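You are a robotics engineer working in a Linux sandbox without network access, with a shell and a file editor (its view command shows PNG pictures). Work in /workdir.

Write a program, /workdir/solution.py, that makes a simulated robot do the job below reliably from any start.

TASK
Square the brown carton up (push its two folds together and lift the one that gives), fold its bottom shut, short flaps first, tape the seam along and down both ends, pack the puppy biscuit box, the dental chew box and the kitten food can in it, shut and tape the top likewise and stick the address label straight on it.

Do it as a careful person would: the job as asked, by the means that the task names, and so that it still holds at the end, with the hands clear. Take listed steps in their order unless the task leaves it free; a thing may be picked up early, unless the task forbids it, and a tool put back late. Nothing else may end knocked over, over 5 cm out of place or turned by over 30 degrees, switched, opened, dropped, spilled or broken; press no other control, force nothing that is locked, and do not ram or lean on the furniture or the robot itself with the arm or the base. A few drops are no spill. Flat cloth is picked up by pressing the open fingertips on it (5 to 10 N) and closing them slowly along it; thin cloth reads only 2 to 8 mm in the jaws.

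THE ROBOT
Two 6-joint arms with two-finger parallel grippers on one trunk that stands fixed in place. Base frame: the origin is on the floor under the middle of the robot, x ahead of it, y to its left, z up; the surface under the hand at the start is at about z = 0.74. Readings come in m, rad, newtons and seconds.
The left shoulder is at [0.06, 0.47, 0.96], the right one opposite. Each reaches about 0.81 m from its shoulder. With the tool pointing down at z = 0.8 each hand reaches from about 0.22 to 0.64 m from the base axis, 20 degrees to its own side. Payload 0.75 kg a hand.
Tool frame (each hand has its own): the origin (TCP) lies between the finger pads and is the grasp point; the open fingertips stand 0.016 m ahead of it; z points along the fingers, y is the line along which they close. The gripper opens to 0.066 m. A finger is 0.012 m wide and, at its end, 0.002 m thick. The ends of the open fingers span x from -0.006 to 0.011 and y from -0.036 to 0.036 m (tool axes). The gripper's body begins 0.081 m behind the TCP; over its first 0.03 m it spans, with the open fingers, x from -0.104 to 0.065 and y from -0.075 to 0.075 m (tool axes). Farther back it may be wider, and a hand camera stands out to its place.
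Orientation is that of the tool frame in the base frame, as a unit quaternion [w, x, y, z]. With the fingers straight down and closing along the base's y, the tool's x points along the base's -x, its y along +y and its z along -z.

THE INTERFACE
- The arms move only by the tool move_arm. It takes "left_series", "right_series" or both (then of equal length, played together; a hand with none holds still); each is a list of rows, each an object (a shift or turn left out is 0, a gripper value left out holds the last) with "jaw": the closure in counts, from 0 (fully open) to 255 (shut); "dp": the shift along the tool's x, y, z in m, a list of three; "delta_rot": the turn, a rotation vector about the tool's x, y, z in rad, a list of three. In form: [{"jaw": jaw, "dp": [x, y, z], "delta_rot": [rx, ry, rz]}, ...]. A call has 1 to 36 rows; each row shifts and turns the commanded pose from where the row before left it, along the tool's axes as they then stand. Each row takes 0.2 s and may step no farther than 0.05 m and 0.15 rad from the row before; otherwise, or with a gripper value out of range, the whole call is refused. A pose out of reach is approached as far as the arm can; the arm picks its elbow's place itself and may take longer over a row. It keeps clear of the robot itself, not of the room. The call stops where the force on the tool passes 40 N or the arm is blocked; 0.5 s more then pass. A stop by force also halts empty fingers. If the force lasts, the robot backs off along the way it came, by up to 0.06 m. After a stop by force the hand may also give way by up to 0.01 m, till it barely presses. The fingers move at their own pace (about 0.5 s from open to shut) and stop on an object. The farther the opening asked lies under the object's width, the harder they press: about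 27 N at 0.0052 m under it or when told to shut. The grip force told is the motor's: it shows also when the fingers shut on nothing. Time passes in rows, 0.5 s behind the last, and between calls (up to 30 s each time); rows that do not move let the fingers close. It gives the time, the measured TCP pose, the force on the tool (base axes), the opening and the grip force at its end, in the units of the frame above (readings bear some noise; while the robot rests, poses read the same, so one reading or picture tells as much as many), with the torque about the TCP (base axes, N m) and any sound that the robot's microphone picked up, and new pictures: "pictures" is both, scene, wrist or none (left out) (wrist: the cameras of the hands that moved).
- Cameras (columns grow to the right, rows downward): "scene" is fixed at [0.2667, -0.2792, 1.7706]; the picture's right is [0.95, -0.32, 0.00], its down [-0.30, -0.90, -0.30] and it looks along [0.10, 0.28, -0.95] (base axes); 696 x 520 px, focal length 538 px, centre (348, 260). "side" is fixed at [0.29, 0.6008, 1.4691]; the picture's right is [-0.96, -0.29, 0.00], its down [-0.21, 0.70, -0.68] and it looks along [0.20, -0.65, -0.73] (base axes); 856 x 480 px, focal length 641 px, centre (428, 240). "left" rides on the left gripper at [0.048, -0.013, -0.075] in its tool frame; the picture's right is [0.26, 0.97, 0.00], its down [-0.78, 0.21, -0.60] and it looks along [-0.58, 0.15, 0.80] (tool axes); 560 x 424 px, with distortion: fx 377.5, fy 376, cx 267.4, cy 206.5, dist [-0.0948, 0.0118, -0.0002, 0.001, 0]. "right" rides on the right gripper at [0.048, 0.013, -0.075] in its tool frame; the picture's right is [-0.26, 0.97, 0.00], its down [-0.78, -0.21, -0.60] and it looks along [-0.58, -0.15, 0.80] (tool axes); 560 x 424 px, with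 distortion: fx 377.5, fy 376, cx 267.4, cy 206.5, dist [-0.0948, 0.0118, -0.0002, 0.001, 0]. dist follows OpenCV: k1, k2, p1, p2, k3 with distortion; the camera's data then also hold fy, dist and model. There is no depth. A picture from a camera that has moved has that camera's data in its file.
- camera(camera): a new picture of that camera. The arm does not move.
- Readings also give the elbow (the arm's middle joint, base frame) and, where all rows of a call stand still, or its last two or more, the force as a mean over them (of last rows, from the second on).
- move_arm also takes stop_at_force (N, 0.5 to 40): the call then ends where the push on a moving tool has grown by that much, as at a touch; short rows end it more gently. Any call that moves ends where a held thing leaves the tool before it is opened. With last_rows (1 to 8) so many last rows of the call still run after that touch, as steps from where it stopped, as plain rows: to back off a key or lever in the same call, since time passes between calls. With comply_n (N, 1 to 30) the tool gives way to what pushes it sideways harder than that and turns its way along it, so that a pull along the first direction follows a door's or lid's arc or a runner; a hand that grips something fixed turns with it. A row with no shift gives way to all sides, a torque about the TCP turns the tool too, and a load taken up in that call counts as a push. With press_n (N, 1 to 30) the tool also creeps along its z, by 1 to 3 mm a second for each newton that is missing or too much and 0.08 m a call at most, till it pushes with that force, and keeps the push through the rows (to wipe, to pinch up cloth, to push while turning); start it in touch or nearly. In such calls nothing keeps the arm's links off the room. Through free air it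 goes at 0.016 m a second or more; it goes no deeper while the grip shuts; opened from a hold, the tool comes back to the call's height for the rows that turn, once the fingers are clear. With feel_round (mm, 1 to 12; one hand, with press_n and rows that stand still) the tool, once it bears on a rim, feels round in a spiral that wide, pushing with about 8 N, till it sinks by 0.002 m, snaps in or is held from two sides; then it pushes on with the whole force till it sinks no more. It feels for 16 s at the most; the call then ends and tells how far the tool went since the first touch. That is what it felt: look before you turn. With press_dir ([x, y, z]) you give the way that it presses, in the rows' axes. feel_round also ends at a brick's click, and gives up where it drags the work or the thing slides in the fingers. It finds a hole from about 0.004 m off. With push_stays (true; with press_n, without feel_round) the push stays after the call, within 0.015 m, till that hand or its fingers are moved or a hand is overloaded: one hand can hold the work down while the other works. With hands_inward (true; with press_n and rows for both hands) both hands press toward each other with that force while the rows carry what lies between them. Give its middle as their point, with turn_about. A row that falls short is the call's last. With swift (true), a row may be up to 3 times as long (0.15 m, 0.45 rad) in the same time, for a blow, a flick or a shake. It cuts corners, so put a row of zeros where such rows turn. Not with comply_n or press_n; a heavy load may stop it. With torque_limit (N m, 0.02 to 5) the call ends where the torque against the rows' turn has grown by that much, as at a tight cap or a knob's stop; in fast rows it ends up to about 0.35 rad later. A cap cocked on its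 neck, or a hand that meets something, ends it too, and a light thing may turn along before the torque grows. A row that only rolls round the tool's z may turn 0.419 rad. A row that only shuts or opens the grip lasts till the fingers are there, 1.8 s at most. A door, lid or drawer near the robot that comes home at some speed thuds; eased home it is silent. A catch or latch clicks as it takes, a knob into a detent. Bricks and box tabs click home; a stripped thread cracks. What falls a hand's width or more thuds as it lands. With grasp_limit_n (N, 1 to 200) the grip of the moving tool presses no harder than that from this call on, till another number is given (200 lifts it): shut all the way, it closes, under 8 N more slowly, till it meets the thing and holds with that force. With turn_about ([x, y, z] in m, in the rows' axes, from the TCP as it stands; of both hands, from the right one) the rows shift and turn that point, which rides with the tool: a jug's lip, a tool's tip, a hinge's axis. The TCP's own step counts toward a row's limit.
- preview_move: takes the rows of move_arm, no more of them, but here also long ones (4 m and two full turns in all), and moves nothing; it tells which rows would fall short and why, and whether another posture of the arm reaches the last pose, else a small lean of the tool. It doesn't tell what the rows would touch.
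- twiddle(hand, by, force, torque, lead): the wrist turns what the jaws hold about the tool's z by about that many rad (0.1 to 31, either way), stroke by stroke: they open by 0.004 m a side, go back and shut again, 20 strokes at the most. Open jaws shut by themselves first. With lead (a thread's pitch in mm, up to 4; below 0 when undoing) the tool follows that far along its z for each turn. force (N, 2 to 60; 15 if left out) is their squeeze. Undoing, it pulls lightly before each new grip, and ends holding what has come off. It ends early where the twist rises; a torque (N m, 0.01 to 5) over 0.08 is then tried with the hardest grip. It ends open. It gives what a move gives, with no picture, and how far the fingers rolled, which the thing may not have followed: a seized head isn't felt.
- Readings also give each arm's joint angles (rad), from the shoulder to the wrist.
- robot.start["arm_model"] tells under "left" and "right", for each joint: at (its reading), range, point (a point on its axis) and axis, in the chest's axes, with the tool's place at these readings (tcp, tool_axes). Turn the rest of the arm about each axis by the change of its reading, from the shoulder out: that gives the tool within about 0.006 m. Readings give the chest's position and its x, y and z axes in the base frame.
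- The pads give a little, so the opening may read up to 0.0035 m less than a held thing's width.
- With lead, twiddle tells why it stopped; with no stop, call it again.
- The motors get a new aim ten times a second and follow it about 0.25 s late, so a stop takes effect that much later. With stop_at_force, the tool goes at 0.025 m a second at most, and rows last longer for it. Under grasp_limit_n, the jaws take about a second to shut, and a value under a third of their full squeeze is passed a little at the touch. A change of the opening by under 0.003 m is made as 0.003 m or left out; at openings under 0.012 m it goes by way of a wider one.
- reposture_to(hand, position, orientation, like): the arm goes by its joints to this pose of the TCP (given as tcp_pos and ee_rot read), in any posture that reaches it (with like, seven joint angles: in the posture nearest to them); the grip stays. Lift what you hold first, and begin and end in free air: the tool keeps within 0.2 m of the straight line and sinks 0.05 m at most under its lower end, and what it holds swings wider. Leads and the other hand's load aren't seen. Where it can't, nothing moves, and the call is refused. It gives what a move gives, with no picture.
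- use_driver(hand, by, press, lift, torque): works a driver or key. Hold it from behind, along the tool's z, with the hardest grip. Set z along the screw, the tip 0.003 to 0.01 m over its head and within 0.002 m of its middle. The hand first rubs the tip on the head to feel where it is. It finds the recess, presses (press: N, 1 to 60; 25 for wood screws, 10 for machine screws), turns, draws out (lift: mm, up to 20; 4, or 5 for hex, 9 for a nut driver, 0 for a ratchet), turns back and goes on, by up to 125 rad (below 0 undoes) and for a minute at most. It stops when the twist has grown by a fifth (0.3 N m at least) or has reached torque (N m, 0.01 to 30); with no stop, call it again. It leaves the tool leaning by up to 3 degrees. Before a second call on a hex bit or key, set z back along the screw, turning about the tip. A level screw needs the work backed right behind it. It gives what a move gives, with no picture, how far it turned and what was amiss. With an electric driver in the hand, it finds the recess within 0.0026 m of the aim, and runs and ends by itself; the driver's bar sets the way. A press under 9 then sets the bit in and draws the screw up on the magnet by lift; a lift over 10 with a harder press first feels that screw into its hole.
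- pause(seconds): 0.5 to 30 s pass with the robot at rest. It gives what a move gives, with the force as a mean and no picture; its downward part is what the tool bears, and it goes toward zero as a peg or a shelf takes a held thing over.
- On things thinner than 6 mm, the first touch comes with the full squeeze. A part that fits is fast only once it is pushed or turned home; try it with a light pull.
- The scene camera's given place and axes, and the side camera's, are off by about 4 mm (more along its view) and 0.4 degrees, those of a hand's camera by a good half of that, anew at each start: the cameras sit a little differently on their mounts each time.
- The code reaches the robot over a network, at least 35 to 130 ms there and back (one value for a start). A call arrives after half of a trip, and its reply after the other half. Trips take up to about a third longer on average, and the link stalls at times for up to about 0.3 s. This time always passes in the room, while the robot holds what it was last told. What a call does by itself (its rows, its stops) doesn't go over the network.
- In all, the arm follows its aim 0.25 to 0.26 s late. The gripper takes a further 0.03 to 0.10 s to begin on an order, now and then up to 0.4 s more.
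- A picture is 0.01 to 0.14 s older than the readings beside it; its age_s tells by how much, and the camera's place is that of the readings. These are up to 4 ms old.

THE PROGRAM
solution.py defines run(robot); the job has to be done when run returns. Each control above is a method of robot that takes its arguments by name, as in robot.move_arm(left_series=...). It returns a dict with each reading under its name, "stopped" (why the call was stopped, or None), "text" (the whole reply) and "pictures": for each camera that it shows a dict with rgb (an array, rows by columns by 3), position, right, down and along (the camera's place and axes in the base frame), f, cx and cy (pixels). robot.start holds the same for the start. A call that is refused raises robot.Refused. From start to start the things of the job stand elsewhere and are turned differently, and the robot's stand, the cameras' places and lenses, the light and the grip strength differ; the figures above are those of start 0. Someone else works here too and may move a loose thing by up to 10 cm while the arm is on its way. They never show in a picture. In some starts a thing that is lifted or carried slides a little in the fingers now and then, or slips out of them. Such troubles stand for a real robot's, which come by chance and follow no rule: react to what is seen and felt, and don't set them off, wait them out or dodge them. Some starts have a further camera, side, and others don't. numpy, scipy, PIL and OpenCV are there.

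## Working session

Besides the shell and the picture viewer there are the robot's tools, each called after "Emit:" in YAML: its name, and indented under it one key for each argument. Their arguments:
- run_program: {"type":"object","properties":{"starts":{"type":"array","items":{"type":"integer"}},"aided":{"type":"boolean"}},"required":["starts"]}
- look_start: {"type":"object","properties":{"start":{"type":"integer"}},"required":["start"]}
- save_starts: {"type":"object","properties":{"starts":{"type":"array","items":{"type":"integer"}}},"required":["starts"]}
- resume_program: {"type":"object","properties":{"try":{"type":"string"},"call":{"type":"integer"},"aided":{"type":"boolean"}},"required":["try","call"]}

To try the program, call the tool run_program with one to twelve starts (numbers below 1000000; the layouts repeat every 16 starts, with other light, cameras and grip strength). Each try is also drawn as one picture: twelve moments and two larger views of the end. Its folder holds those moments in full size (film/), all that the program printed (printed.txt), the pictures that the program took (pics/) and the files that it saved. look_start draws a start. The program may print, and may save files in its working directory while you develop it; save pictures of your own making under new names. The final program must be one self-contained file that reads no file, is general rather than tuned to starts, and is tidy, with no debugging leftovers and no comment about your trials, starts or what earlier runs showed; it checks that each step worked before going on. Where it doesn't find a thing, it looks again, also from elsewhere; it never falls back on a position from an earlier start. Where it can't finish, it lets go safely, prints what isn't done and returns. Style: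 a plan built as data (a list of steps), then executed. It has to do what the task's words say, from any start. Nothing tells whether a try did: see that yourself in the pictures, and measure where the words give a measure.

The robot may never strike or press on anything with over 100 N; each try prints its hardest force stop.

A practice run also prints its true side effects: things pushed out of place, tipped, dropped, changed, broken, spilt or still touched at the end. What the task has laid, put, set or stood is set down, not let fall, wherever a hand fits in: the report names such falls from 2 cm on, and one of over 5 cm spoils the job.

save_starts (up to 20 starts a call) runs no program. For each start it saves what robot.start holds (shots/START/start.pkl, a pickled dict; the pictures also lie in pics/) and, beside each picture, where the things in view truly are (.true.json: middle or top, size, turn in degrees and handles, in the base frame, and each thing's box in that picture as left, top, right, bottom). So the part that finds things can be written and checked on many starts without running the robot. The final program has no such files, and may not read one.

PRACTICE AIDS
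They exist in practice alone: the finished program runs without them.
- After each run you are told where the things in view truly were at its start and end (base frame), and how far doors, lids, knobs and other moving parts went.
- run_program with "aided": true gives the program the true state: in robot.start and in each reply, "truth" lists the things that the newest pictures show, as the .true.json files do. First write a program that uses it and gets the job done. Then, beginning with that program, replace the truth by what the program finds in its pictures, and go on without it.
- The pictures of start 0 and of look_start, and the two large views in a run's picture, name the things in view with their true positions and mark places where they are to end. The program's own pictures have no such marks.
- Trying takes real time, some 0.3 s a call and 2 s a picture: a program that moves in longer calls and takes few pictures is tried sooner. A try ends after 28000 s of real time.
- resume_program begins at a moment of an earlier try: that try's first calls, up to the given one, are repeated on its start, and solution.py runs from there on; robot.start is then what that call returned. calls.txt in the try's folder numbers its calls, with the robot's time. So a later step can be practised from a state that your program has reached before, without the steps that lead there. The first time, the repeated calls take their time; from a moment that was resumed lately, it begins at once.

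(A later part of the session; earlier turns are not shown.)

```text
truly, at the start (base frame, m): brown carton middle [0.493, -0.005, 0.742], turned -84.0 degrees; puppy biscuit box middle [0.467, 0.215, 0.759], turned -90.0 degrees; brown carton inside top [0.449, -0.009, 0.828], turned -84.0 degrees; dental chew box middle [0.362, 0.3, 0.756], turned -76.0 degrees; kitten food can middle [0.325, 0.179, 0.759], turned -85.0 degrees; address label middle [0.555, 0.2, 0.815], turned -87.0 degrees; brown carton front bottom flap middle [0.4, -0.015, 0.742], turned to 0.0 degrees (shut 90.0, open 0.0); brown carton left bottom flap middle [0.4, 0.021, 0.749], turned to 0.0 degrees (shut 90.0, open 0.0); brown carton back bottom flap middle [0.417, -0.183, 0.752], turned to 0.0 degrees (shut 90.0, open 0.0); brown carton left wall middle [0.489, 0.03, 0.749], turned to 2.0 degrees (shut 90.0, open 0.0); blue ball middle [0.389, 0.401, 0.762], turned -90.0 degrees; pompom teaser middle [0.56, 0.367, 0.778], turned -90.0 degrees; brown carton right bottom flap middle [0.425, -0.218, 0.745], turned to -0.0 degrees (shut 90.0, open 0.0); thumb nut middle [0.47, 0.37, 0.747], turned -90.0 degrees; brown carton back wall middle [0.511, -0.174, 0.752], turned to 178.0 degrees (shut 90.0, open 0.0); yellow ball middle [0.389, 0.463, 0.762], turned -90.0 degrees
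truly, at the end (base frame, m): brown carton middle [0.364, -0.205, 0.792], turned 157.0 degrees; address label middle [0.41, -0.084, 0.845], turned -112.0 degrees; brown carton front top flap middle [0.381, -0.165, 0.843], turned to 90.1 degrees (shut 90.0, open 0.0); brown carton right top flap middle [0.325, -0.094, 0.839], turned to 90.0 degrees (shut 90.0, open 0.0); brown carton back top flap middle [0.413, -0.084, 0.843], turned to 90.3 degrees (shut 90.0, open 0.0); brown carton left top flap middle [0.469, -0.155, 0.839], turned to 90.0 degrees (shut 90.0, open 0.0); brown carton right wall middle [0.285, -0.077, 0.792], turned to 89.3 degrees (shut 90.0, open 0.0); brown carton back wall middle [0.43, -0.044, 0.792], turned to 90.7 degrees (shut 90.0, open 0.0); brown carton left wall middle [0.509, -0.172, 0.792], turned to 89.3 degrees (shut 90.0, open 0.0); brown carton front bottom flap middle [0.381, -0.165, 0.742], turned to 90.0 degrees (shut 90.0, open 0.0); red tape gun middle [0.466, -0.381, 0.769], turned 27.0 degrees; label feeder middle [0.581, 0.202, 0.777], turned -87.0 degrees
truly, parts that move: brown carton front bottom flap turns from 90 (shut) to 0 (open) degrees: 0 at the start, 0 to 90.3 on the way, 90 at the end; brown carton left bottom flap turns from 90 (shut) to 0 (open) degrees: 0 at the start, 0 to 128.3 on the way, 89.7 at the end; brown carton back bottom flap turns from 90 (shut) to 0 (open) degrees: 0 at the start, 0 to 90.3 on the way, 90 at the end; brown carton left wall turns from 90 (shut) to 0 (open) degrees: 2 at the start, 2 to 134.3 on the way, 89.3 at the end; brown carton right bottom flap turns from 90 (shut) to 0 (open) degrees: -0 at the start, -0 to 128.3 on the way, 89.7 at the end; brown carton back wall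 turns from 90 (shut) to 0 (open) degrees: 178 at the start, 45.7 to 178 on the way, 90.7 at the end; brown carton right wall turns from 90 (shut) to 0 (open) degrees: 2 at the start, 2 to 134.3 on the way, 89.3 at the end; brown carton back top flap turns from 90 (shut) to 0 (open) degrees: 0 at the start, -0.6 to 90.3 on the way, 90.3 at the end

start 307: the program ran to its end; ended at 1118 s after 540 calls; force stops 0; side effects: none; picture: runs/144_start307/film.png
truly, at the start (base frame, m): brown carton middle [0.373, -0.189, 0.742], turned -88.0 degrees; puppy biscuit box middle [0.409, 0.07, 0.759], turned -117.0 degrees; brown carton inside top [0.328, -0.191, 0.828], turned -88.0 degrees; dental chew box middle [0.319, 0.175, 0.756], turned -173.0 degrees; kitten food can middle [0.293, 0.07, 0.759], turned -81.0 degrees; address label middle [0.544, 0.123, 0.815], turned -95.0 degrees; blue ball middle [0.339, 0.251, 0.762], turned -90.0 degrees; orange ball middle [0.277, 0.251, 0.762], turned -90.0 degrees; thumb nut middle [0.42, 0.22, 0.747], turned -90.0 degrees; pompom teaser middle [0.51, 0.217, 0.778], turned -90.0 degrees; brown carton left bottom flap middle [0.281, -0.158, 0.749], turned to 0.0 degrees (shut 90.0, open 0.0); brown carton left wall middle [0.371, -0.154, 0.749], turned to 2.0 degrees (shut 90.0, open 0.0); ball stand middle [0.308, 0.282, 0.744], turned -90.0 degrees; yellow ball middle [0.339, 0.313, 0.762], turned -90.0 degrees; brown carton front bottom flap middle [0.279, -0.193, 0.742], turned to 0.0 degrees (shut 90.0, open 0.0); label feeder middle [0.57, 0.121, 0.777], turned -95.0 degrees
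truly, at the end (base frame, m): brown carton middle [0.345, -0.185, 0.792], turned 145.0 degrees; address label middle [0.408, -0.075, 0.845], turned -123.0 degrees; brown carton front top flap middle [0.37, -0.15, 0.843], turned to 90.1 degrees (shut 90.0, open 0.0); brown carton left top flap middle [0.458, -0.159, 0.839], turned to 90.0 degrees (shut 90.0, open 0.0); brown carton right top flap middle [0.329, -0.067, 0.839], turned to 90.0 degrees (shut 90.0, open 0.0); brown carton back top flap middle [0.417, -0.076, 0.843], turned to 90.3 degrees (shut 90.0, open 0.0); brown carton right wall middle [0.294, -0.043, 0.792], turned to 89.0 degrees (shut 90.0, open 0.0); brown carton back wall middle [0.442, -0.041, 0.792], turned to 91.0 degrees (shut 90.0, open 0.0); brown carton left wall middle [0.493, -0.183, 0.792], turned to 89.0 degrees (shut 90.0, open 0.0); brown carton right bottom flap middle [0.329, -0.067, 0.745], turned to 89.7 degrees (shut 90.0, open 0.0); brown carton back bottom flap middle [0.417, -0.076, 0.742], turned to 90.0 degrees (shut 90.0, open 0.0); label feeder middle [0.57, 0.121, 0.777], turned -95.0 degrees; thumb nut middle [0.42, 0.22, 0.747], turned -90.0 degrees; pompom teaser middle [0.51, 0.217, 0.778], turned -90.0 degrees; blue ball middle [0.339, 0.251, 0.762], turned -90.0 degrees; orange ball middle [0.277, 0.251, 0.762], turned -90.0 degrees
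truly, parts that move: brown carton left bottom flap turns from 90 (shut) to 0 (open) degrees: 0 at the start, 0 to 136.8 on the way, 89.7 at the end; brown carton left wall turns from 90 (shut) to 0 (open) degrees: 2 at the start, 2 to 132.7 on the way, 89 at the end; brown carton front bottom flap turns from 90 (shut) to 0 (open) degrees: 0 at the start, -0.9 to 90.3 on the way, 90 at the end; brown carton back wall turns from 90 (shut) to 0 (open) degrees: 178 at the start, 47.3 to 178 on the way, 91 at the end; brown carton back bottom flap turns from 90 (shut) to 0 (open) degrees: 0 at the start, -0.7 to 90.3 on the way, 90 at the end; brown carton back top flap turns from 90 (shut) to 0 (open) degrees: 0 at the start, -0.3 to 90.3 on the way, 90.3 at the end; brown carton left top flap turns from 90 (shut) to 0 (open) degrees: 0 at the start, 0 to 131.7 on the way, 90 at the end; brown carton front top flap turns from 90 (shut) to 0 (open) degrees: 0 at the start, -1.2 to 90.3 on the way, 90.1 at the end

start 306: the program ran to its end; ended at 1098 s after 508 calls; force stops 0; side effects: none; picture: runs/144_start306/film.png
truly, at the start (base frame, m): brown carton middle [0.412, -0.149, 0.742], turned -92.0 degrees; puppy biscuit box middle [0.422, 0.121, 0.759], turned 24.0 degrees; brown carton inside top [0.368, -0.148, 0.828], turned -92.0 degrees; dental chew box middle [0.388, 0.031, 0.756], turned -9.0 degrees; kitten food can middle [0.287, 0.036, 0.759], turned -108.0 degrees; address label middle [0.535, 0.052, 0.815], turned -94.0 degrees; blue ball middle [0.339, 0.251, 0.762], turned -90.0 degrees; orange ball middle [0.277, 0.251, 0.762], turned -90.0 degrees; thumb nut middle [0.42, 0.22, 0.747], turned -90.0 degrees;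 pompom teaser middle [0.51, 0.217, 0.778], turned -90.0 degrees; label feeder middle [0.561, 0.051, 0.777], turned -94.0 degrees; brown carton left bottom flap middle [0.323, -0.111, 0.749], turned to 0.0 degrees (shut 90.0, open 0.0); ball stand middle [0.308, 0.282, 0.744], turned -90.0 degrees; brown carton left wall middle [0.413, -0.114, 0.749], turned to 2.0 degrees (shut 90.0, open 0.0); yellow ball middle [0.339, 0.313, 0.762], turned -90.0 degrees; brown carton front bottom flap middle [0.319, -0.146, 0.742], turned to 0.0 degrees (shut 90.0, open 0.0)
truly, at the end (base frame, m): brown carton middle [0.34, -0.186, 0.792], turned 148.0 degrees; address label middle [0.406, -0.076, 0.845], turned -122.0 degrees; brown carton front top flap middle [0.363, -0.149, 0.843], turned to 90.1 degrees (shut 90.0, open 0.0); brown carton right top flap middle [0.319, -0.069, 0.839], turned to 90.0 degrees (shut 90.0, open 0.0); brown carton back top flap middle [0.407, -0.074, 0.843], turned to 90.3 degrees (shut 90.0, open 0.0); brown carton left top flap middle [0.451, -0.154, 0.839], turned to 90.0 degrees (shut 90.0, open 0.0); brown carton back wall middle [0.43, -0.037, 0.792], turned to 91.1 degrees (shut 90.0, open 0.0); brown carton right wall middle [0.282, -0.047, 0.792], turned to 88.9 degrees (shut 90.0, open 0.0); brown carton left wall middle [0.488, -0.176, 0.792], turned to 88.9 degrees (shut 90.0, open 0.0); brown carton right bottom flap middle [0.319, -0.069, 0.745], turned to 89.7 degrees (shut 90.0, open 0.0); label feeder middle [0.561, 0.05, 0.777], turned -93.0 degrees; blue ball middle [0.339, 0.251, 0.762], turned -90.0 degrees; thumb nut middle [0.42, 0.22, 0.747], turned -90.0 degrees; pompom teaser middle [0.51, 0.217, 0.778], turned -90.0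 degrees; orange ball middle [0.277, 0.251, 0.762], turned -90.0 degrees; ball stand middle [0.308, 0.282, 0.744], turned -90.0 degrees
truly, parts that move: brown carton left bottom flap turns from 90 (shut) to 0 (open) degrees: 0 at the start, 0 to 137.4 on the way, 89.7 at the end; brown carton left wall turns from 90 (shut) to 0 (open) degrees: 2 at the start, 2 to 131.1 on the way, 88.9 at the end; brown carton front bottom flap turns from 90 (shut) to 0 (open) degrees: 0 at the start, -0.1 to 90.3 on the way, 90.1 at the end; brown carton right bottom flap turns from 90 (shut) to 0 (open) degrees: -0 at the start, -0 to 136.9 on the way, 89.7 at the end; brown carton back wall turns from 90 (shut) to 0 (open) degrees: 178 at the start, 48.9 to 178 on the way, 91.1 at the end; brown carton back top flap turns from 90 (shut) to 0 (open) degrees: 0 at the start, -0.6 to 90.3 on the way, 90.3 at the end; brown carton right top flap turns from 90 (shut) to 0 (open) degrees: -0 at the start, -0 to 127.8 on the way, 90 at the end; brown carton front top flap turns from 90 (shut) to 0 (open) degrees: 0 at the start, -1.3 to 90.3 on the way, 90.1 at the end

start 310: the program ran to its end; ended at 1224 s after 635 calls; force stops 4, the hardest at 52 N; side effects: none; picture: runs/144_start310/film.png
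truly, at the start (base frame, m): brown carton middle [0.372, -0.172, 0.742], turned -92.0 degrees; puppy biscuit box middle [0.402, 0.034, 0.759], turned -146.0 degrees; brown carton inside top [0.327, -0.17, 0.828], turned -92.0 degrees; dental chew box middle [0.351, 0.153, 0.756], turned 117.0 degrees; kitten food can middle [0.289, 0.048, 0.759], turned -75.0 degrees; address label middle [0.529, 0.062, 0.815], turned -82.0 degrees; brown carton left bottom flap middle [0.283, -0.133, 0.749], turned to 0.0 degrees (shut 90.0, open 0.0); brown carton left wall middle [0.373, -0.137, 0.749], turned to 2.0 degrees (shut 90.0, open 0.0); brown carton front bottom flap middle [0.278, -0.168, 0.742], turned to 0.0 degrees (shut 90.0, open 0.0); blue ball middle [0.339, 0.251, 0.762], turned -90.0 degrees; thumb nut middle [0.42, 0.221, 0.747], turned -90.0 degrees; orange ball middle [0.277, 0.251, 0.762], turned -90.0 degrees; brown carton left top flap middle [0.463, -0.14, 0.749], turned to 0.0 degrees (shut 90.0, open 0.0); pompom teaser middle [0.51, 0.217, 0.778], turned -90.0 degrees; label feeder middle [0.555, 0.065, 0.777], turned -82.0 degrees; brown carton front top flap middle [0.466, -0.175, 0.742], turned to 0.0 degrees (shut 90.0, open 0.0)
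truly, at the end (base frame, m): brown carton middle [0.34, -0.211, 0.793], turned 152.0 degrees; address label middle [0.395, -0.093, 0.845], turned -117.0 degrees; brown carton front top flap middle [0.36, -0.173, 0.843], turned to 90.1 degrees (shut 90.0, open 0.0); brown carton right top flap middle [0.309, -0.096, 0.839], turned to 90.0 degrees (shut 90.0, open 0.0); brown carton back top flap middle [0.397, -0.094, 0.843], turned to 90.3 degrees (shut 90.0, open 0.0); brown carton left top flap middle [0.448, -0.171, 0.839], turned to 90.0 degrees (shut 90.0, open 0.0); brown carton back wall middle [0.417, -0.056, 0.792], turned to 91.3 degrees (shut 90.0, open 0.0); brown carton right wall middle [0.271, -0.077, 0.792], turned to 88.7 degrees (shut 90.0, open 0.0); brown carton left wall middle [0.487, -0.19, 0.792], turned to 88.7 degrees (shut 90.0, open 0.0); label feeder middle [0.555, 0.065, 0.777], turned -82.0 degrees; thumb nut middle [0.42, 0.221, 0.747], turned -90.0 degrees; blue ball middle [0.339, 0.251, 0.762], turned -90.0 degrees; pompom teaser middle [0.51, 0.217, 0.778], turned -90.0 degrees; orange ball middle [0.277, 0.251, 0.762], turned -90.0 degrees; ball stand middle [0.308, 0.283, 0.744], turned -90.0 degrees; yellow ball middle [0.339, 0.313, 0.762], turned -90.0 degrees
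truly, parts that move: brown carton left bottom flap turns from 90 (shut) to 0 (open) degrees: 0 at the start, 0 to 138 on the way, 89.7 at the end; brown carton left wall turns from 90 (shut) to 0 (open) degrees: 2 at the start, 2 to 134 on the way, 88.7 at the end; brown carton front bottom flap turns from 90 (shut) to 0 (open) degrees: 0 at the start, 0 to 90.3 on the way, 90 at the end; brown carton left top flap turns from 90 (shut) to 0 (open) degrees: 0 at the start, 0 to 131.2 on the way, 90 at the end; brown carton front top flap turns from 90 (shut) to 0 (open) degrees: 0 at the start, -0.2 to 90.3 on the way, 90.1 at the end; brown carton right wall turns from 90 (shut) to 0 (open) degrees: 2 at the start, 2 to 134 on the way, 88.7 at the end; brown carton back wall turns from 90 (shut) to 0 (open) degrees: 178 at the start, 46 to 178 on the way, 91.3 at the end; brown carton right bottom flap turns from 90 (shut) to 0 (open) degrees: -0 at the start, -0 to 137.5 on the way, 89.7 at the end

start 313: the program ran to its end; ended at 1106 s after 528 calls; force stops 0; side effects: none; picture: runs/144_start313/film.png
truly, at the start (base frame, m): brown carton middle [0.423, -0.127, 0.742], turned -87.0 degrees; puppy biscuit box middle [0.477, 0.121, 0.759], turned 15.0 degrees; brown carton inside top [0.379, -0.129, 0.828], turned -87.0 degrees; dental chew box middle [0.33, 0.197, 0.756], turned -179.0 degrees; kitten food can middle [0.342, 0.096, 0.759], turned 113.0 degrees; address label middle [0.601, 0.118, 0.815], turned -100.0 degrees; brown carton left bottom flap middle [0.332, -0.096, 0.749], turned to 0.0 degrees (shut 90.0, open 0.0); brown carton front bottom flap middle [0.329, -0.131, 0.742], turned to 0.0 degrees (shut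 90.0, open 0.0); brown carton left wall middle [0.421, -0.092, 0.749], turned to 2.0 degrees (shut 90.0, open 0.0); brown carton back bottom flap middle [0.338, -0.301, 0.752], turned to 0.0 degrees (shut 90.0, open 0.0); brown carton left top flap middle [0.511, -0.087, 0.749], turned to 0.0 degrees (shut 90.0, open 0.0); orange ball middle [0.327, 0.301, 0.762], turned -90.0 degrees; brown carton front top flap middle [0.517, -0.122, 0.742], turned to 0.0 degrees (shut 90.0, open 0.0); brown carton back wall middle [0.432, -0.296, 0.752], turned to 178.0 degrees (shut 90.0, open 0.0); blue ball middle [0.389, 0.301, 0.762], turned -90.0 degrees; brown carton right bottom flap middle [0.344, -0.336, 0.745], turned to -0.0 degrees (shut 90.0, open 0.0)
truly, at the end (base frame, m): brown carton middle [0.364, -0.21, 0.792], turned 157.0 degrees; address label middle [0.41, -0.083, 0.845], turned -113.0 degrees; brown carton front top flap middle [0.381, -0.17, 0.843], turned to 90.1 degrees (shut 90.0, open 0.0); brown carton right top flap middle [0.325, -0.098, 0.839], turned to 90.0 degrees (shut 90.0, open 0.0); brown carton back top flap middle [0.412, -0.089, 0.843], turned to 90.3 degrees (shut 90.0, open 0.0); brown carton left top flap middle [0.468, -0.161, 0.839], turned to 90.0 degrees (shut 90.0, open 0.0); brown carton right wall middle [0.285, -0.081, 0.792], turned to 88.7 degrees (shut 90.0, open 0.0); brown carton back wall middle [0.429, -0.049, 0.792], turned to 91.3 degrees (shut 90.0, open 0.0); brown carton left wall middle [0.508, -0.178, 0.792], turned to 88.7 degrees (shut 90.0, open 0.0); orange ball middle [0.327, 0.301, 0.762], turned -90.0 degrees; label feeder middle [0.627, 0.114, 0.777], turned -100.0 degrees; blue ball middle [0.389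, 0.301, 0.762], turned -90.0 degrees; thumb nut middle [0.47, 0.27, 0.747], turned -90.0 degrees; pompom teaser middle [0.56, 0.267, 0.778], turned -90.0 degrees; ball stand middle [0.358, 0.332, 0.744], turned -90.0 degrees
truly, parts that move: brown carton left bottom flap turns from 90 (shut) to 0 (open) degrees: 0 at the start, 0 to 137.4 on the way, 89.7 at the end; brown carton front bottom flap turns from 90 (shut) to 0 (open) degrees: 0 at the start, 0 to 90.3 on the way, 90 at the end; brown carton left wall turns from 90 (shut) to 0 (open) degrees: 2 at the start, 2 to 134.1 on the way, 88.7 at the end; brown carton back bottom flap turns from 90 (shut) to 0 (open) degrees: 0 at the start, 0 to 90.3 on the way, 90 at the end; brown carton left top flap turns from 90 (shut) to 0 (open) degrees: 0 at the start, 0 to 130 on the way, 90 at the end; brown carton front top flap turns from 90 (shut) to 0 (open) degrees: 0 at the start, -0.5 to 90.3 on the way, 90.1 at the end; brown carton back wall turns from 90 (shut) to 0 (open) degrees: 178 at the start, 45.9 to 178 on the way, 91.3 at the end; brown carton right bottom flap turns from 90 (shut) to 0 (open) degrees: -0 at the start, -0 to 137.7 on the way, 89.7 at the end

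start 318: the program ran to its end; ended at 1159 s after 536 calls; force stops 0; side effects: none; picture: runs/144_start318/film.png
truly, at the start (base frame, m): brown carton middle [0.454, -0.135, 0.742], turned -78.0 degrees; puppy biscuit box middle [0.427, 0.101, 0.759], turned 179.0 degrees; brown carton inside top [0.411, -0.145, 0.828], turned -78.0 degrees; dental chew box middle [0.403, 0.199, 0.756], turned 12.0 degrees; kitten food can middle [0.319, 0.054, 0.759], turned 163.0 degrees; address label middle [0.594, 0.129, 0.815], turned -90.0 degrees; blue ball middle [0.389, 0.301, 0.762], turned -90.0 degrees; thumb nut middle [0.47, 0.27, 0.747], turned -90.0 degrees; orange ball middle [0.327, 0.301, 0.762], turned -90.0 degrees; pompom teaser middle [0.56, 0.267, 0.778], turned -90.0 degrees; yellow ball middle [0.389, 0.363, 0.762], turned -90.0 degrees; ball stand middle [0.358, 0.332, 0.744], turned -90.0 degrees; green ball middle [0.327, 0.363, 0.762], turned -90.0 degrees; label feeder middle [0.62, 0.129, 0.777], turned -90.0 degrees; yellow track middle [0.525, 0.392, 0.75], turned -90.0 degrees; brown carton left bottom flap middle [0.359, -0.12, 0.749], turned to 0.0 degrees (shut 90.0, open 0.0)
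truly, at the end (base frame, m): brown carton middle [0.37, -0.209, 0.792], turned 158.0 degrees; address label middle [0.414, -0.086, 0.845], turned -111.0 degrees; brown carton front top flap middle [0.386, -0.169, 0.843], turned to 90.1 degrees (shut 90.0, open 0.0); brown carton right top flap middle [0.329, -0.098, 0.839], turned to 90.0 degrees (shut 90.0, open 0.0); brown carton back top flap middle [0.416, -0.087, 0.843], turned to 90.3 degrees (shut 90.0, open 0.0); brown carton left top flap middle [0.473, -0.159, 0.839], turned to 90.0 degrees (shut 90.0, open 0.0); brown carton back wall middle [0.432, -0.047, 0.792], turned to 91.3 degrees (shut 90.0, open 0.0); brown carton right wall middle [0.288, -0.082, 0.792], turned to 88.7 degrees (shut 90.0, open 0.0); brown carton left wall middle [0.514, -0.174, 0.792], turned to 88.7 degrees (shut 90.0, open 0.0); brown carton front bottom flap middle [0.386, -0.169, 0.742], turned to 90.0 degrees (shut 90.0, open 0.0); label feeder middle [0.62, 0.129, 0.777], turned -90.0 degrees; orange ball middle [0.327, 0.301, 0.762], turned -90.0 degrees; blue ball middle [0.389, 0.301, 0.762], turned -90.0 degrees; thumb nut middle [0.47, 0.27, 0.747], turned -90.0 degrees; pompom teaser middle [0.56, 0.267, 0.778], turned -90.0 degrees; ball stand middle [0.358, 0.332, 0.744], turned -90.0 degrees
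truly, parts that move: brown carton left bottom flap turns from 90 (shut) to 0 (open) degrees: 0 at the start, 0 to 137.3 on the way, 89.7 at the end; brown carton right bottom flap turns from 90 (shut) to 0 (open) degrees: -0 at the start, -0 to 137.5 on the way, 89.7 at the end; brown carton back bottom flap turns from 90 (shut) to 0 (open) degrees: 0 at the start, 0 to 90.3 on the way, 90 at the end; brown carton right wall turns from 90 (shut) to 0 (open) degrees: 2 at the start, 2 to 132.6 on the way, 88.7 at the end; brown carton back wall turns from 90 (shut) to 0 (open) degrees: 178 at the start, 47.4 to 178 on the way, 91.3 at the end; brown carton front bottom flap turns from 90 (shut) to 0 (open) degrees: 0 at the start, -0.3 to 90.3 on the way, 90 at the end; brown carton left wall turns from 90 (shut) to 0 (open) degrees: 2 at the start, 2 to 132.6 on the way, 88.7 at the end; brown carton left top flap turns from 90 (shut) to 0 (open) degrees: 0 at the start, 0 to 130.9 on the way, 90 at the end
```

```bash
cd /workdir; cat tr.sh; ./tr.sh 144 | cut -c1-200
```

```text
#!/bin/bash
# troubles of a batch: tr.sh RUN
for d in $(ls -d runs/$1_start* | sort -t t -k3 -n); do echo "== ${d#*start}"; awk '/^STEP/{s=$2} /Trouble|Could not|NOT DONE|ALL DONE|NOT FOUND|MOVED|Traceback|Error/{l=$0; sub(/Trouble, trying to [^:]*: /,"",l); sub(/\(the readings.*/,"",l); if(l!~/76[36]\]$/) print "  " s ":" NR " " substr(l,1,105)} /CHECK FAILED/{c[s]++} END{o=""; for(k in c) o=o " " k "x" c[k]; print "  checks" o}' $d/log.txt; done
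== 304
  5:111 a move was stopped (stopped in row 5 (right hand): the held thing left the tool; the commanded pose is no
  14:393 ALL DONE
  checks 1x1 12x1
== 305
  1:16    MOVED [36] puppy biscuit box [483,84,759]->[432,115,759]
  7:164 a move was stopped (stopped in row 5 (left hand): the held thing left the tool; the commanded pose is now
  12:347 the tape does not stick to the carton.
  12:354 a move was stopped (stopped in row 25 (right hand): the held thing left the tool; the commanded pose is n
  12:365   see[501] tape gun q0.34/5 NOT FOUND C[359,-213,792] y156 t90 wall=89 bb=90 bt=49 ft=50 lb=90 lt=88 rb=9
  12:366   see[505] tape gun q0.06/5 NOT FOUND C[359,-213,792] y156 t90 wall=89 bb=90 bt=49 ft=50 lb=90 lt=88 rb=9
  12:367   see[509] tape gun q0.35/5 NOT FOUND C[359,-213,792] y156 t90 wall=89 bb=90 bt=49 ft=50 lb=90 lt=88 rb=9
  12:368   see[513] tape gun q0.13/5 NOT FOUND C[359,-213,792] y156 t90 wall=89 bb=90 bt=49 ft=50 lb=90 lt=88 rb=9
  12:369 the tape gun is not to be seen.
  12:380 the arms have no room for taking the gun.
  12:389 the arms have no room for taking the gun.
  12:396 NOT DONE tape the top
  checks 1x1 7x1 12x4
== 306
  1:23    MOVED [45] dental chew box [390,27,756]->[367,41,756]
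  14:357 ALL DONE
  checks 1x1
== 307
  8:198    MOVED [283] dental chew box [343,-35,756]->[285,-103,756]
  8:204 the right hand has no proper hold of the dental chew box.
  8:220    MOVED [312] dental chew box [284,-103,756]->[286,-50,756]
  14:382 ALL DONE
  checks 1x1 8x1
== 308
  7:159    MOVED [230] puppy biscuit box [467,215,759]->[416,187,759]
  7:193   see[275] puppy biscui q0.53/5 NOT FOUND C[400,-292,792] y-179 t90 wall=89 fb=90 lb=90 rb=90 
  9:257 a move was stopped (stopped in row 5 (right hand): the held thing left the tool; the commanded pose is no
  9:262 the right hand has no proper hold of the kitten food can.
  14:393 ALL DONE
  checks 1x1 9x1
== 310
  1:16    MOVED [36] puppy biscuit box [404,31,758]->[392,57,759]
  7:170    MOVED [246] puppy biscuit box [332,-43,759]->[280,-87,759]
  7:174 something is in the way of the puppy biscuit box.
  7:188 a move was stopped (stopped in row 4 (right hand): the force on the tool passed its limit at 48 N 
  7:202 a move was stopped (stopped in row 4 (right hand): the force on the tool passed its limit at 52 N 
  7:216 a move was stopped (stopped in row 4 (right hand): the force on the tool passed its limit at 49 N 
  7:230 a move was stopped (stopped in row 4 (right hand): the force on the tool passed its limit at 48 N 
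  7:246    MOVED [370] puppy biscuit box [280,-86,759]->[307,-40,759]
  11:349    MOVED [515] puppy biscuit box [379,-170,766]->[356,-183,767]
  14:431 ALL DONE
  checks 1x1 7x5
== 312
  1:22    MOVED [45] puppy biscuit box [425,102,759]->[404,116,759]
  14:401 ALL DONE
  checks 1x1 5x1
== 313
  7:155 a move was stopped (stopped in row 3 (left hand): the held thing left the tool; the commanded pose is now
  14:369 ALL DONE
  checks 1x1 7x1
== 314
  12:318    MOVED [451] red tape gun [442,-526,780]->[437,-525,769]
  14:346 ALL DONE
  checks 1x1
== 315
  14:341 ALL DONE
  checks 1x1
== 318
  0:5   see[30] puppy biscui q0.43/4 NOT FOUND C[454,-135,742] y-78 t0 
  1:24    MOVED [50] kitten food can [320,52,759]->[318,87,759]
  7:177   see[255] puppy biscui q0.42/5 NOT FOUND C[399,-323,792] y180 t90 wall=88 bb=90 fb=90 lb=90 rb=90 
  7:197   see[284] puppy biscui q0.28/5 NOT FOUND C[400,-322,792] y180 t90 wall=88 bb=90 fb=90 lb=90 rb=90 
  14:374 ALL DONE
  checks 1x1
== 319
  7:162    MOVED [237] puppy biscuit box [478,130,759]->[456,79,759]
  7:165 something is in the way of the puppy biscuit box.
  7:183 a move was stopped (stopped in row 5 (left hand): the held thing left the tool; the commanded pose is now
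  14:399 ALL DONE
  checks 1x1 7x2
```

```bash
cd /workdir; sed -n 322,397p runs/144_start305/log.txt | cut -c1-190
```

```text
   .[447] r[451,-529,788] m[2,-1,1] F[0,0,2] w46 C[368,-216,792] y156 t90 wall=89 bb=90 bt=51 fb=90 ft=51 lb=90 lt=88 rt=88  
   .[448] r[451,-529,748] m[0,-1,0] F[-2,0,2] w46 C[368,-216,792] y156 t90 wall=89 bb=90 bt=51 fb=90 ft=51 lb=90 lt=88 rt=88  
   .[449] r[451,-529,748] m[1,-1,0] F[-3,0,4] w22 C[368,-216,792] y156 t90 wall=89 bb=90 bt=51 fb=90 ft=51 lb=90 lt=88 rt=88  
   .[450] r[451,-529,758] m[1,1,1] F[2,0,-7] w22 C[368,-216,792] y156 t90 wall=89 bb=90 bt=51 fb=90 ft=51 lb=90 lt=88 rt=88  
   .[451] r[451,-529,788] m[1,0,2] F[0,-1,-7] w22 C[368,-216,792] y156 t90 wall=89 bb=90 bt=51 fb=90 ft=51 lb=90 lt=88 rt=88  
   g[452] goal[203,-340,3] m[5,-1,5] true[369,-285,-1] off[-1,0,0] p0 F[0,0,-6] w22 lm[0,0,8] 
  plan showing_the_gun 0.0 
  grip[459] [53,5,23] 50.4 sw0.5 q0.61 err handle[3,8,-3] centre[0,8,-5]
  plan holding_shut 0.1 hold_roll:-1
   g[461] goal[123,30,265] m[0,1,-5] true[105,25,89] off[0,0,0] p0 F[0,-1,-4] w22 lm[-2,-2,-1] 
   g[462] goal[123,30,265] m[0,1,-5] true[104,27,89] off[0,0,0] p0 F[-1,-1,-3] w22 lm[0,4,0] 
  see[464] brown carton q0.76/1 [402,-130] [-24,90,90,90,90,90] err[0,6,1] 0.1 | C[368,-216,792] y156 t90 wall=89 bb=90 bt=90 fb=90 ft=90 lt=90 rt=90 
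  plan taping 0.2 last_lead:62 rise:0.09 change:0.015
   g[466] goal[146,2,-45] m[35,16,52] true[136,-1,-97] off[0,0,0] p0 F[8,1,24] w24 lm[0,4,-1] rip, thud
   g[467] goal[134,2,-45] m[-27,9,9] true[137,-5,-96] off[-14,-6,-15] p6 F[5,1,4] w24 lm[0,4,-1] 
   g[468] goal[134,2,-10] m[-27,4,-10] true[137,-10,-79] off[-16,-2,-15] p7 F[4,2,-7] w24 lm[0,4,-1] 
   g[469] goal[146,-12,-45] m[-6,6,1] true[137,-24,-96] off[-16,-2,-15] p0 F[2,1,8] w22 lm[0,4,-1] 
   g[470] goal[134,-12,-45] m[-12,1,5] true[137,-23,-96] off[-12,-6,-15] p6 F[8,2,4] w23 lm[0,4,-1] 
   g[471] goal[134,-12,-10] m[-21,-2,-10] true[138,-25,-78] off[-12,-6,-15] p7 F[5,1,-6] w23 lm[0,4,-1] 
   g[472] goal[146,14,-45] m[-7,2,-1] true[138,-16,-96] off[-12,-6,-15] p0 F[0,0,3] w22 lm[0,4,-1] 
   g[473] goal[134,14,-45] m[-11,-2,3] true[138,-15,-96] off[-7,-8,-14] p6 F[8,2,2] w22 lm[0,4,-1] 
   g[474] goal[134,14,-10] m[-21,-4,-10] true[138,-16,-77] off[-11,-8,-14] p7 F[5,1,-7] w23 lm[0,4,-1] 
   g[475] goal[146,2,-45] m[-5,-3,-1] true[137,-23,-96] off[-11,-8,-14] p0 F[1,2,5] w22 lm[0,4,-1] 
   g[476] goal[134,2,-45] m[-19,3,5] true[137,-21,-95] off[-7,-6,-13] p8 F[8,2,2] w23 lm[0,4,-1] 
   g[477] goal[134,2,-10] m[-33,1,-8] true[137,-26,-76] off[-15,-4,-13] p9 F[5,1,-7] w25 lm[0,4,-1] 
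Trouble, trying to tape the top: the tape does not stick to the carton.
   g[478] goal[101,3,-18] m[6,0,7] true[137,-17,-68] off[0,0,0] p0 F[2,1,-6] w24 lm[0,0,1] 
   g[479] goal[101,3,-18] m[7,0,9] true[139,-16,-67] off[0,0,0] p0 F[1,1,-6] w24 lm[0,0,1] 
   g[480] goal[107,2,52] m[6,0,1] true[136,-10,-6] off[0,0,0] p0 F[-3,-5,-6] w24 lm[0,0,2] 
  see[482] brown carton q0.77/1 [399,-128] [-23,90,90,58,90,54] err[3,6,1] 1.4 | C[363,-214,792] y156 t90 wall=89 bt=53 fb=90 ft=53 lt=88 rt=88 
  plan laying_the_gun_down 0.0 swivel:5
   TXT 484 stopped in row 25 (right hand): the held thing left the tool; the commanded pose is now the measured one
Trouble, trying to recover: a move was stopped (stopped in row 25 (right hand): the held thing left the tool; the commanded pose is now the measured one).
   .[485]  C[359,-213,792] y156 t90 wall=89 bt=49 fb=90 ft=50 rt=88  snap
   .[486]  C[359,-213,792] y156 t90 wall=89 bt=49 fb=90 ft=50 rt=88  
   .[487] l[280,-78,939] m[1,-2,15] F[0,0,-2] w66 r[446,-536,928] m[2,0,8] F[0,0,-2] w0 C[359,-213,792] y156 t90 wall=89 bt=49 fb=90 ft=50 rt=88  
  see[489] brown carton q0.81/1 [396,-130] [-23,90,90,54,90,53] err[2,4,1] 0.6 | C[359,-213,792] y156 t90 wall=89 bb=90 bt=49 fb=90 ft=50 lt=88 rt=88 
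  see[496] brown carton q0.73/1 [396,-130] [-23,90,90,52,90,53] err[2,3,1] 0.9 | C[359,-213,792] y156 t90 wall=89 bb=90 bt=49 ft=50 lb=90 lt=88 rb=90 rt=88 
  CHECK FAILED
  plan scripts 0.4 hold_roll:-1 hold_pitch:38 hold_swivel:-15 last_lead:62 rise:0.09 change:0.0
  plan taking_the_gun 0.0 
  see[498] tape gun q0.48/10 [529,-452] -36 err[10,-9] 6.4 z0.761 t176
  plan taking_the_gun 0.1 swivel:-5
  see[501] tape gun q0.34/5 NOT FOUND C[359,-213,792] y156 t90 wall=89 bb=90 bt=49 ft=50 lb=90 lt=88 rb=90 rt=88 
  see[505] tape gun q0.06/5 NOT FOUND C[359,-213,792] y156 t90 wall=89 bb=90 bt=49 ft=50 lb=90 lt=88 rb=90 rt=88 
  see[509] tape gun q0.35/5 NOT FOUND C[359,-213,792] y156 t90 wall=89 bb=90 bt=49 ft=50 lb=90 lt=88 rb=90 rt=88 
  see[513] tape gun q0.13/5 NOT FOUND C[359,-213,792] y156 t90 wall=89 bb=90 bt=49 ft=50 lb=90 lt=88 rb=90 rt=88 
Trouble, trying to tape the top: the tape gun is not to be seen.
   .[514]  C[359,-213,792] y156 t90 wall=89 bb=90 bt=49 ft=50 lb=90 lt=88 rb=90 rt=88  
   .[515]  C[359,-213,792] y156 t90 wall=89 bb=90 bt=49 ft=50 lb=90 lt=88 rb=90 rt=88  
   .[516] l[324,8,1067] m[0,1,-1] F[-4,4,-2] w66 r[538,-433,1113] m[1,-1,-2] F[-5,-3,-3] w66 C[359,-213,792] y156 t90 wall=89 bb=90 bt=49 ft=50 lb=90 lt=88 rb=90 rt=88  
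  see[518] brown carton q0.76/1 [397,-127] [-23,90,90,53,90,52] err[3,6,1] 1.0 | C[359,-213,792] y156 t90 wall=89 bb=90 bt=49 ft=50 lb=90 lt=88 rb=90 rt=88 
  see[523] brown carton q0.73/1 [396,-130] [-23,90,90,52,90,53] err[2,3,1] 0.8 | C[359,-213,792] y156 t90 wall=89 bb=90 bt=49 ft=50 lb=90 lt=88 rb=90 rt=88 
  CHECK FAILED
  plan scripts 0.4 hold_roll:-1 hold_pitch:38 hold_swivel:-15 last_lead:62 rise:0.09 change:0.0
  plan taking_the_gun 0.1 swivel:-5
  see[525] tape gun q0.45/5 [596,-551] -43 err[69,-121] -0.4 z0.761 t175
  plan taking_the_gun 5606.8 swivel:-15
Trouble, trying to tape the top: the arms have no room for taking the gun.
   .[526]  C[359,-213,792] y156 t90 wall=89 bb=90 bt=49 ft=50 lb=90 lt=88 rb=90 rt=88  
   .[527]  C[359,-213,792] y156 t90 wall=89 bb=90 bt=49 ft=50 lb=90 lt=88 rb=90 rt=88  
   .[528] l[322,9,1049] m[0,0,-2] F[-3,5,-3] w66 r[568,-482,920] m[0,-1,3] F[0,0,-3] w66 C[359,-213,792] y156 t90 wall=89 bb=90 bt=49 ft=50 lb=90 lt=88 rb=90 rt=88  
  see[530] brown carton q0.76/1 [396,-127] [-23,90,90,52,90,52] err[3,7,1] 1.2 | C[359,-213,792] y156 t90 wall=89 bb=90 bt=49 ft=50 lb=90 lt=88 rb=90 rt=88 
  see[535] brown carton q0.73/1 [395,-129] [-23,90,90,52,90,53] err[2,4,1] 0.7 | C[359,-213,792] y156 t90 wall=89 bb=90 bt=49 ft=50 lb=90 lt=88 rb=90 rt=88 
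  CHECK FAILED
  plan scripts 0.4 hold_roll:-1 hold_pitch:38 hold_swivel:-15 last_lead:62 rise:0.09 change:0.0
  plan taking_the_gun 5606.8 swivel:-15
Trouble, trying to tape the top: the arms have no room for taking the gun.
   .[536]  C[359,-213,792] y156 t90 wall=89 bb=90 bt=49 ft=50 lb=90 lt=88 rb=90 rt=88  
   .[537]  C[359,-213,792] y156 t90 wall=89 bb=90 bt=49 ft=50 lb=90 lt=88 rb=90 rt=88  
   .[538] l[323,8,1054] m[0,0,-1] F[-3,4,-2] w66 r[259,-256,1030] m[-2,0,-1] F[0,1,-2] w66 C[359,-213,792] y156 t90 wall=89 bb=90 bt=49 ft=50 lb=90 lt=88 rb=90 rt=88  
  see[540] brown carton q0.82/1 [396,-129] [-23,90,90,54,90,53] err[2,4,1] 0.7 | C[359,-213,792] y156 t90 wall=89 bb=90 bt=49 ft=50 lb=90 lt=88 rb=90 rt=88 
  see[545] brown carton q0.73/1 [396,-129] [-24,90,90,52,90,53] err[2,5,1] 0.4 | C[359,-213,792] y156 t90 wall=89 bb=90 bt=49 ft=50 lb=90 lt=88 rb=90 rt=88 
  CHECK FAILED
NOT DONE tape the top
END [545] t=1070.2
```

View /workdir/runs/144_start305/film.png

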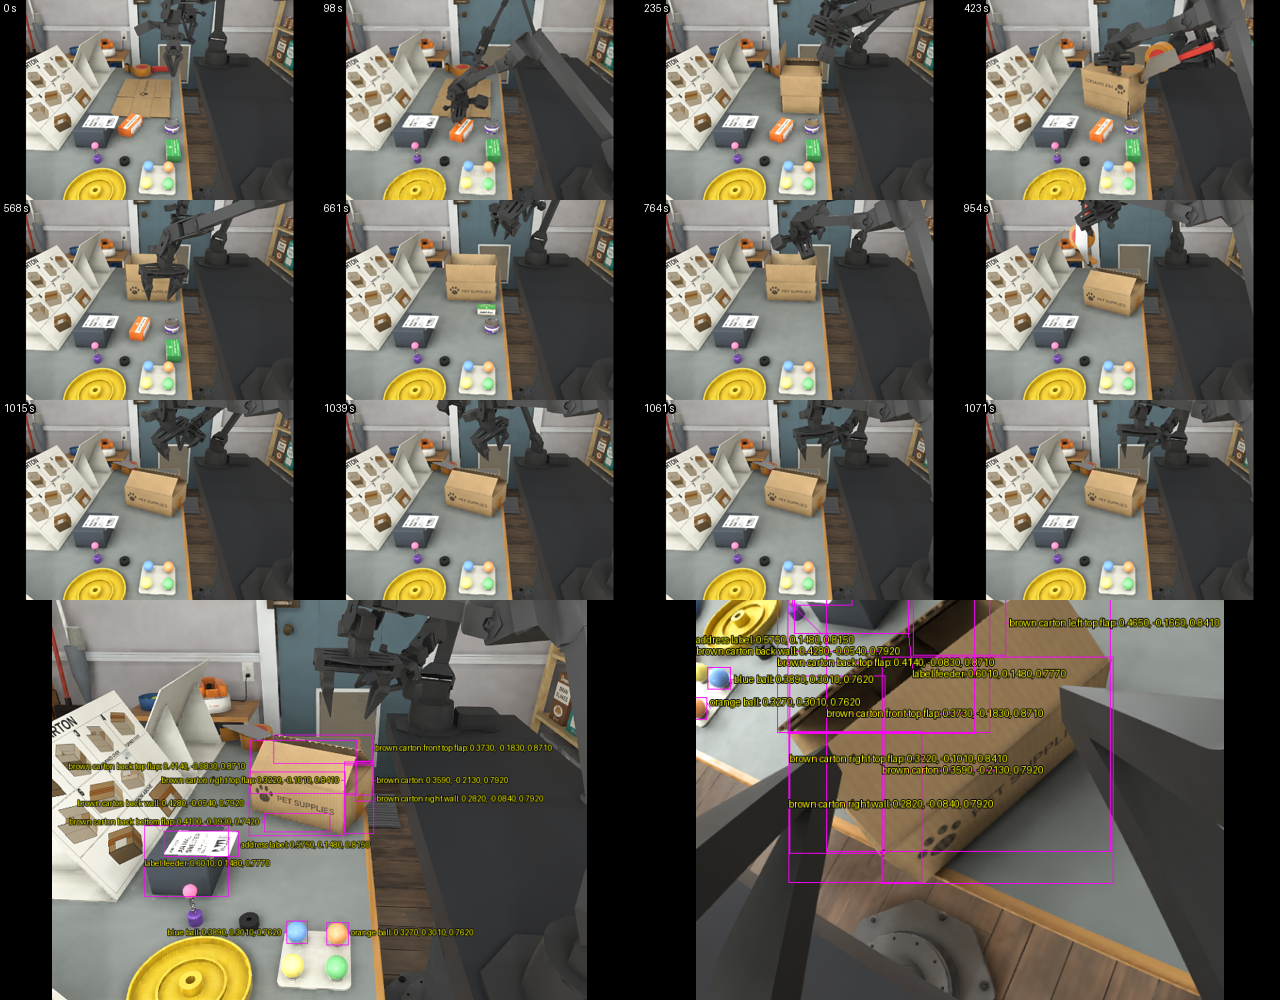

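```bash
cd /workdir; sed -n 98,128p runs/144_start304/log.txt | cut -c1-190; grep -n "left the tool" runs/1[2-4]*/log.txt | grep TXT | while IFS=: read f n rest; do s=$(head -$n $f | grep '^STEP' | tail -1 | cut -d' ' -f2); echo "$f step $s line $n $(echo $rest | cut -c1-50)"; done | grep -v "step [789] "; ls -d runs/1[2-4]*_start* | wc -l
```

```text
   g[151] goal[18,3,12] m[1,0,1] true[24,0,10] off[-2,5,0] p8 F[2,4,3] w22 lm[1,2,-3] rip
   g[152] goal[-15,2,12] m[0,0,1] true[-10,-2,11] off[-3,5,1] p8 F[1,3,3] w22 lm[1,2,-3] rip
   g[153] goal[-11,1,12] m[-4,0,1] true[-9,-2,10] off[-3,5,1] p8 F[0,2,3] w22 lm[0,5,-4] 
   g[155] goal[-11,5,12] m[-4,-1,0] true[-8,2,10] off[-3,5,1] p8 F[0,1,4] w22 lm[-7,-1,0] 
   g[156] goal[-51,4,12] m[3,0,0] true[-43,1,10] off[-3,5,1] p8 F[1,-1,6] w22 lm[-7,-2,-1] rip, rip
   g[157] goal[-91,2,13] m[-4,2,-5] true[-79,3,12] off[-5,5,0] p8 F[2,-2,-1] w23 lm[-7,-2,-1] rip
   g[159] goal[-145,-1,-18] m[-2,2,-6] true[-145,5,-25] off[-2,3,-5] p0 F[4,-2,-4] w22 lm[-7,-2,-1] rip
   g[160] goal[-134,-1,-18] m[5,-1,5] true[-129,-8,-20] off[-1,2,-1] p8 F[-9,3,-6] w23 lm[-7,-2,-1] rip
   g[162] goal[-242,-10,35] m[-4,2,1] true[-252,-7,33] off[-1,2,-1] p0 F[3,-3,-7] w23 lm[-5,-3,3] rip,snap
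  plan laying_the_gun_down 0.0 swivel:5
   .[166] r[625,-540,798] m[-1,-2,1] F[1,0,-2] w22 C[338,-208,876] y-29 t90 wall=89 bb=90 fb=90 lb=90 rb=90  
   TXT 167 stopped in row 5 (right hand): the held thing left the tool; the commanded pose is now the measured one
   .[167] r[447,-537,788] m[0,0,0] F[2,0,1] w0 C[338,-208,876] y-29 t90 wall=89 bb=90 fb=90 lb=90 rb=90  
Trouble, trying to tape the bottom: a move was stopped (stopped in row 5 (right hand): the held thing left the tool; the commanded pose is now the measured one).
   .[168]  C[338,-208,876] y-29 t90 wall=89 bb=90 fb=90 lb=90 rb=90  
   .[169]  C[338,-208,876] y-29 t90 wall=89 bb=90 fb=90 lb=90 rb=90  
   .[170] l[380,-43,1047] m[-1,2,18] F[0,-1,-2] w0 r[428,-540,831] m[3,-1,6] F[1,1,-1] w0 C[338,-208,876] y-29 t90 wall=89 bb=90 fb=90 lb=90 rb=90  
  see[172] brown carton q0.69/1 [381,-130] [-28,90,90,90,90,90] err[0,3,1] 0.8 | C[338,-208,876] y-29 t90 wall=89 bb=90 fb=90 lb=90 rb=90 
  see[179] brown carton q0.65/1 [381,-130] [-28,90,90,90,90,90] err[0,3,1] 0.8 | C[338,-208,876] y-29 t90 wall=89 bb=90 fb=90 lb=90 rb=90 
STEP 6 turn the carton over [179] t=456.6
  plan scripts 0.7 to_x:0.42 to_y:-0.19 to_yaw:10 way:(-1, 166) left_roll:-40 left_tilts:(14, 14) right_tilts:(8, 22)
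  plan turning_over 0.7 to_x:0.42 to_y:-0.19 to_yaw:10 way:(-1, 166) left_roll:-40 left_tilts:(14, 14) right_tilts:(8, 22)
   .[181] l[428,-36,857] m[-1,-1,0] F[-4,2,1] w0 r[332,-221,861] m[-2,0,-1] F[-1,0,2] w61 C[338,-208,876] y-29 t90 wall=89 bb=90 fb=90 lb=90 rb=90  
   .[182] l[421,-49,857] m[1,0,-1] F[4,12,1] w0 r[339,-208,861] m[2,1,4] F[-8,-12,0] w61 C[340,-206,878] y-29 t90 wall=89 bb=90 fb=90 lb=90 rb=90  
   .[183] l[421,-49,929] m[1,2,2] F[7,7,-4] w0 r[339,-208,932] m[3,3,1] F[-2,-8,-3] w61 C[340,-204,946] y-29 t88 wall=89 bb=90 fb=90 lb=90 rb=90  
   .[184] l[419,-52,929] m[-1,1,0] F[9,4,-3] w0 r[346,-215,932] m[3,1,-1] F[-6,-9,2] w61 C[344,-212,941] y-25 t88 wall=89 bb=90 fb=90 lb=90 rb=90  
   .[185] l[418,-55,929] m[-2,0,-1] F[9,5,-3] w0 r[354,-222,932] m[2,1,-2] F[-6,-8,2] w61 C[350,-219,940] y-22 t88 wall=89 bb=90 fb=90 lb=90 rb=90  
   .[186] l[416,-59,929] m[-3,0,-1] F[8,6,-4] w0 r[362,-229,932] m[2,1,-1] F[-6,-9,3] w61 C[356,-226,938] y-18 t88 wall=89 bb=90 fb=90 lb=90 rb=90  
   .[187] l[415,-62,924] m[-2,0,-2] F[7,4,-4] w0 r[370,-236,928] m[2,1,-2] F[-4,-9,2] w61 C[362,-232,930] y-15 t89 wall=89 bb=90 fb=90 lb=90 rb=90  
   .[188] l[413,-66,908] m[0,1,-2] F[7,6,-4] w0 r[378,-242,912] m[-2,5,-1] F[-4,-9,3] w61 C[367,-235,912] y-16 t89 wall=89 bb=90 fb=90 lb=90 rb=90  
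   .[189] l[411,-71,899] m[1,2,-2] F[6,4,-5] w0 r[386,-248,903] m[-2,4,-2] F[-3,-8,3] w61 C[375,-242,899] y-67 t89 wall=89 bb=90 fb=90 lb=90 rb=90  
runs/130_start14/log.txt step 1 line 91 TXT 127 stopped in row 24 (right hand): the held t
runs/130_start14/log.txt step 1 line 110 TXT 154 stopped in row 28 (right hand): the held t
runs/130_start9/log.txt step 1 line 19 TXT 42 stopped in row 33 (right hand): the held th
runs/132_start22/log.txt step 12 line 314 TXT 446 stopped in row 9 (right hand): the held th
runs/136_start111/log.txt step 5 line 108 TXT 165 stopped in row 5 (right hand): the held th
runs/136_start111/log.txt step 12 line 301 TXT 422 stopped in row 5 (right hand): the held th
runs/136_start43/log.txt step 13 line 322 TXT 457 stopped in row 14 (left hand): the held th
runs/144_start304/log.txt step 5 line 109 TXT 167 stopped in row 5 (right hand): the held th
runs/144_start305/log.txt step 12 line 353 TXT 484 stopped in row 25 (right hand): the held t
87
```

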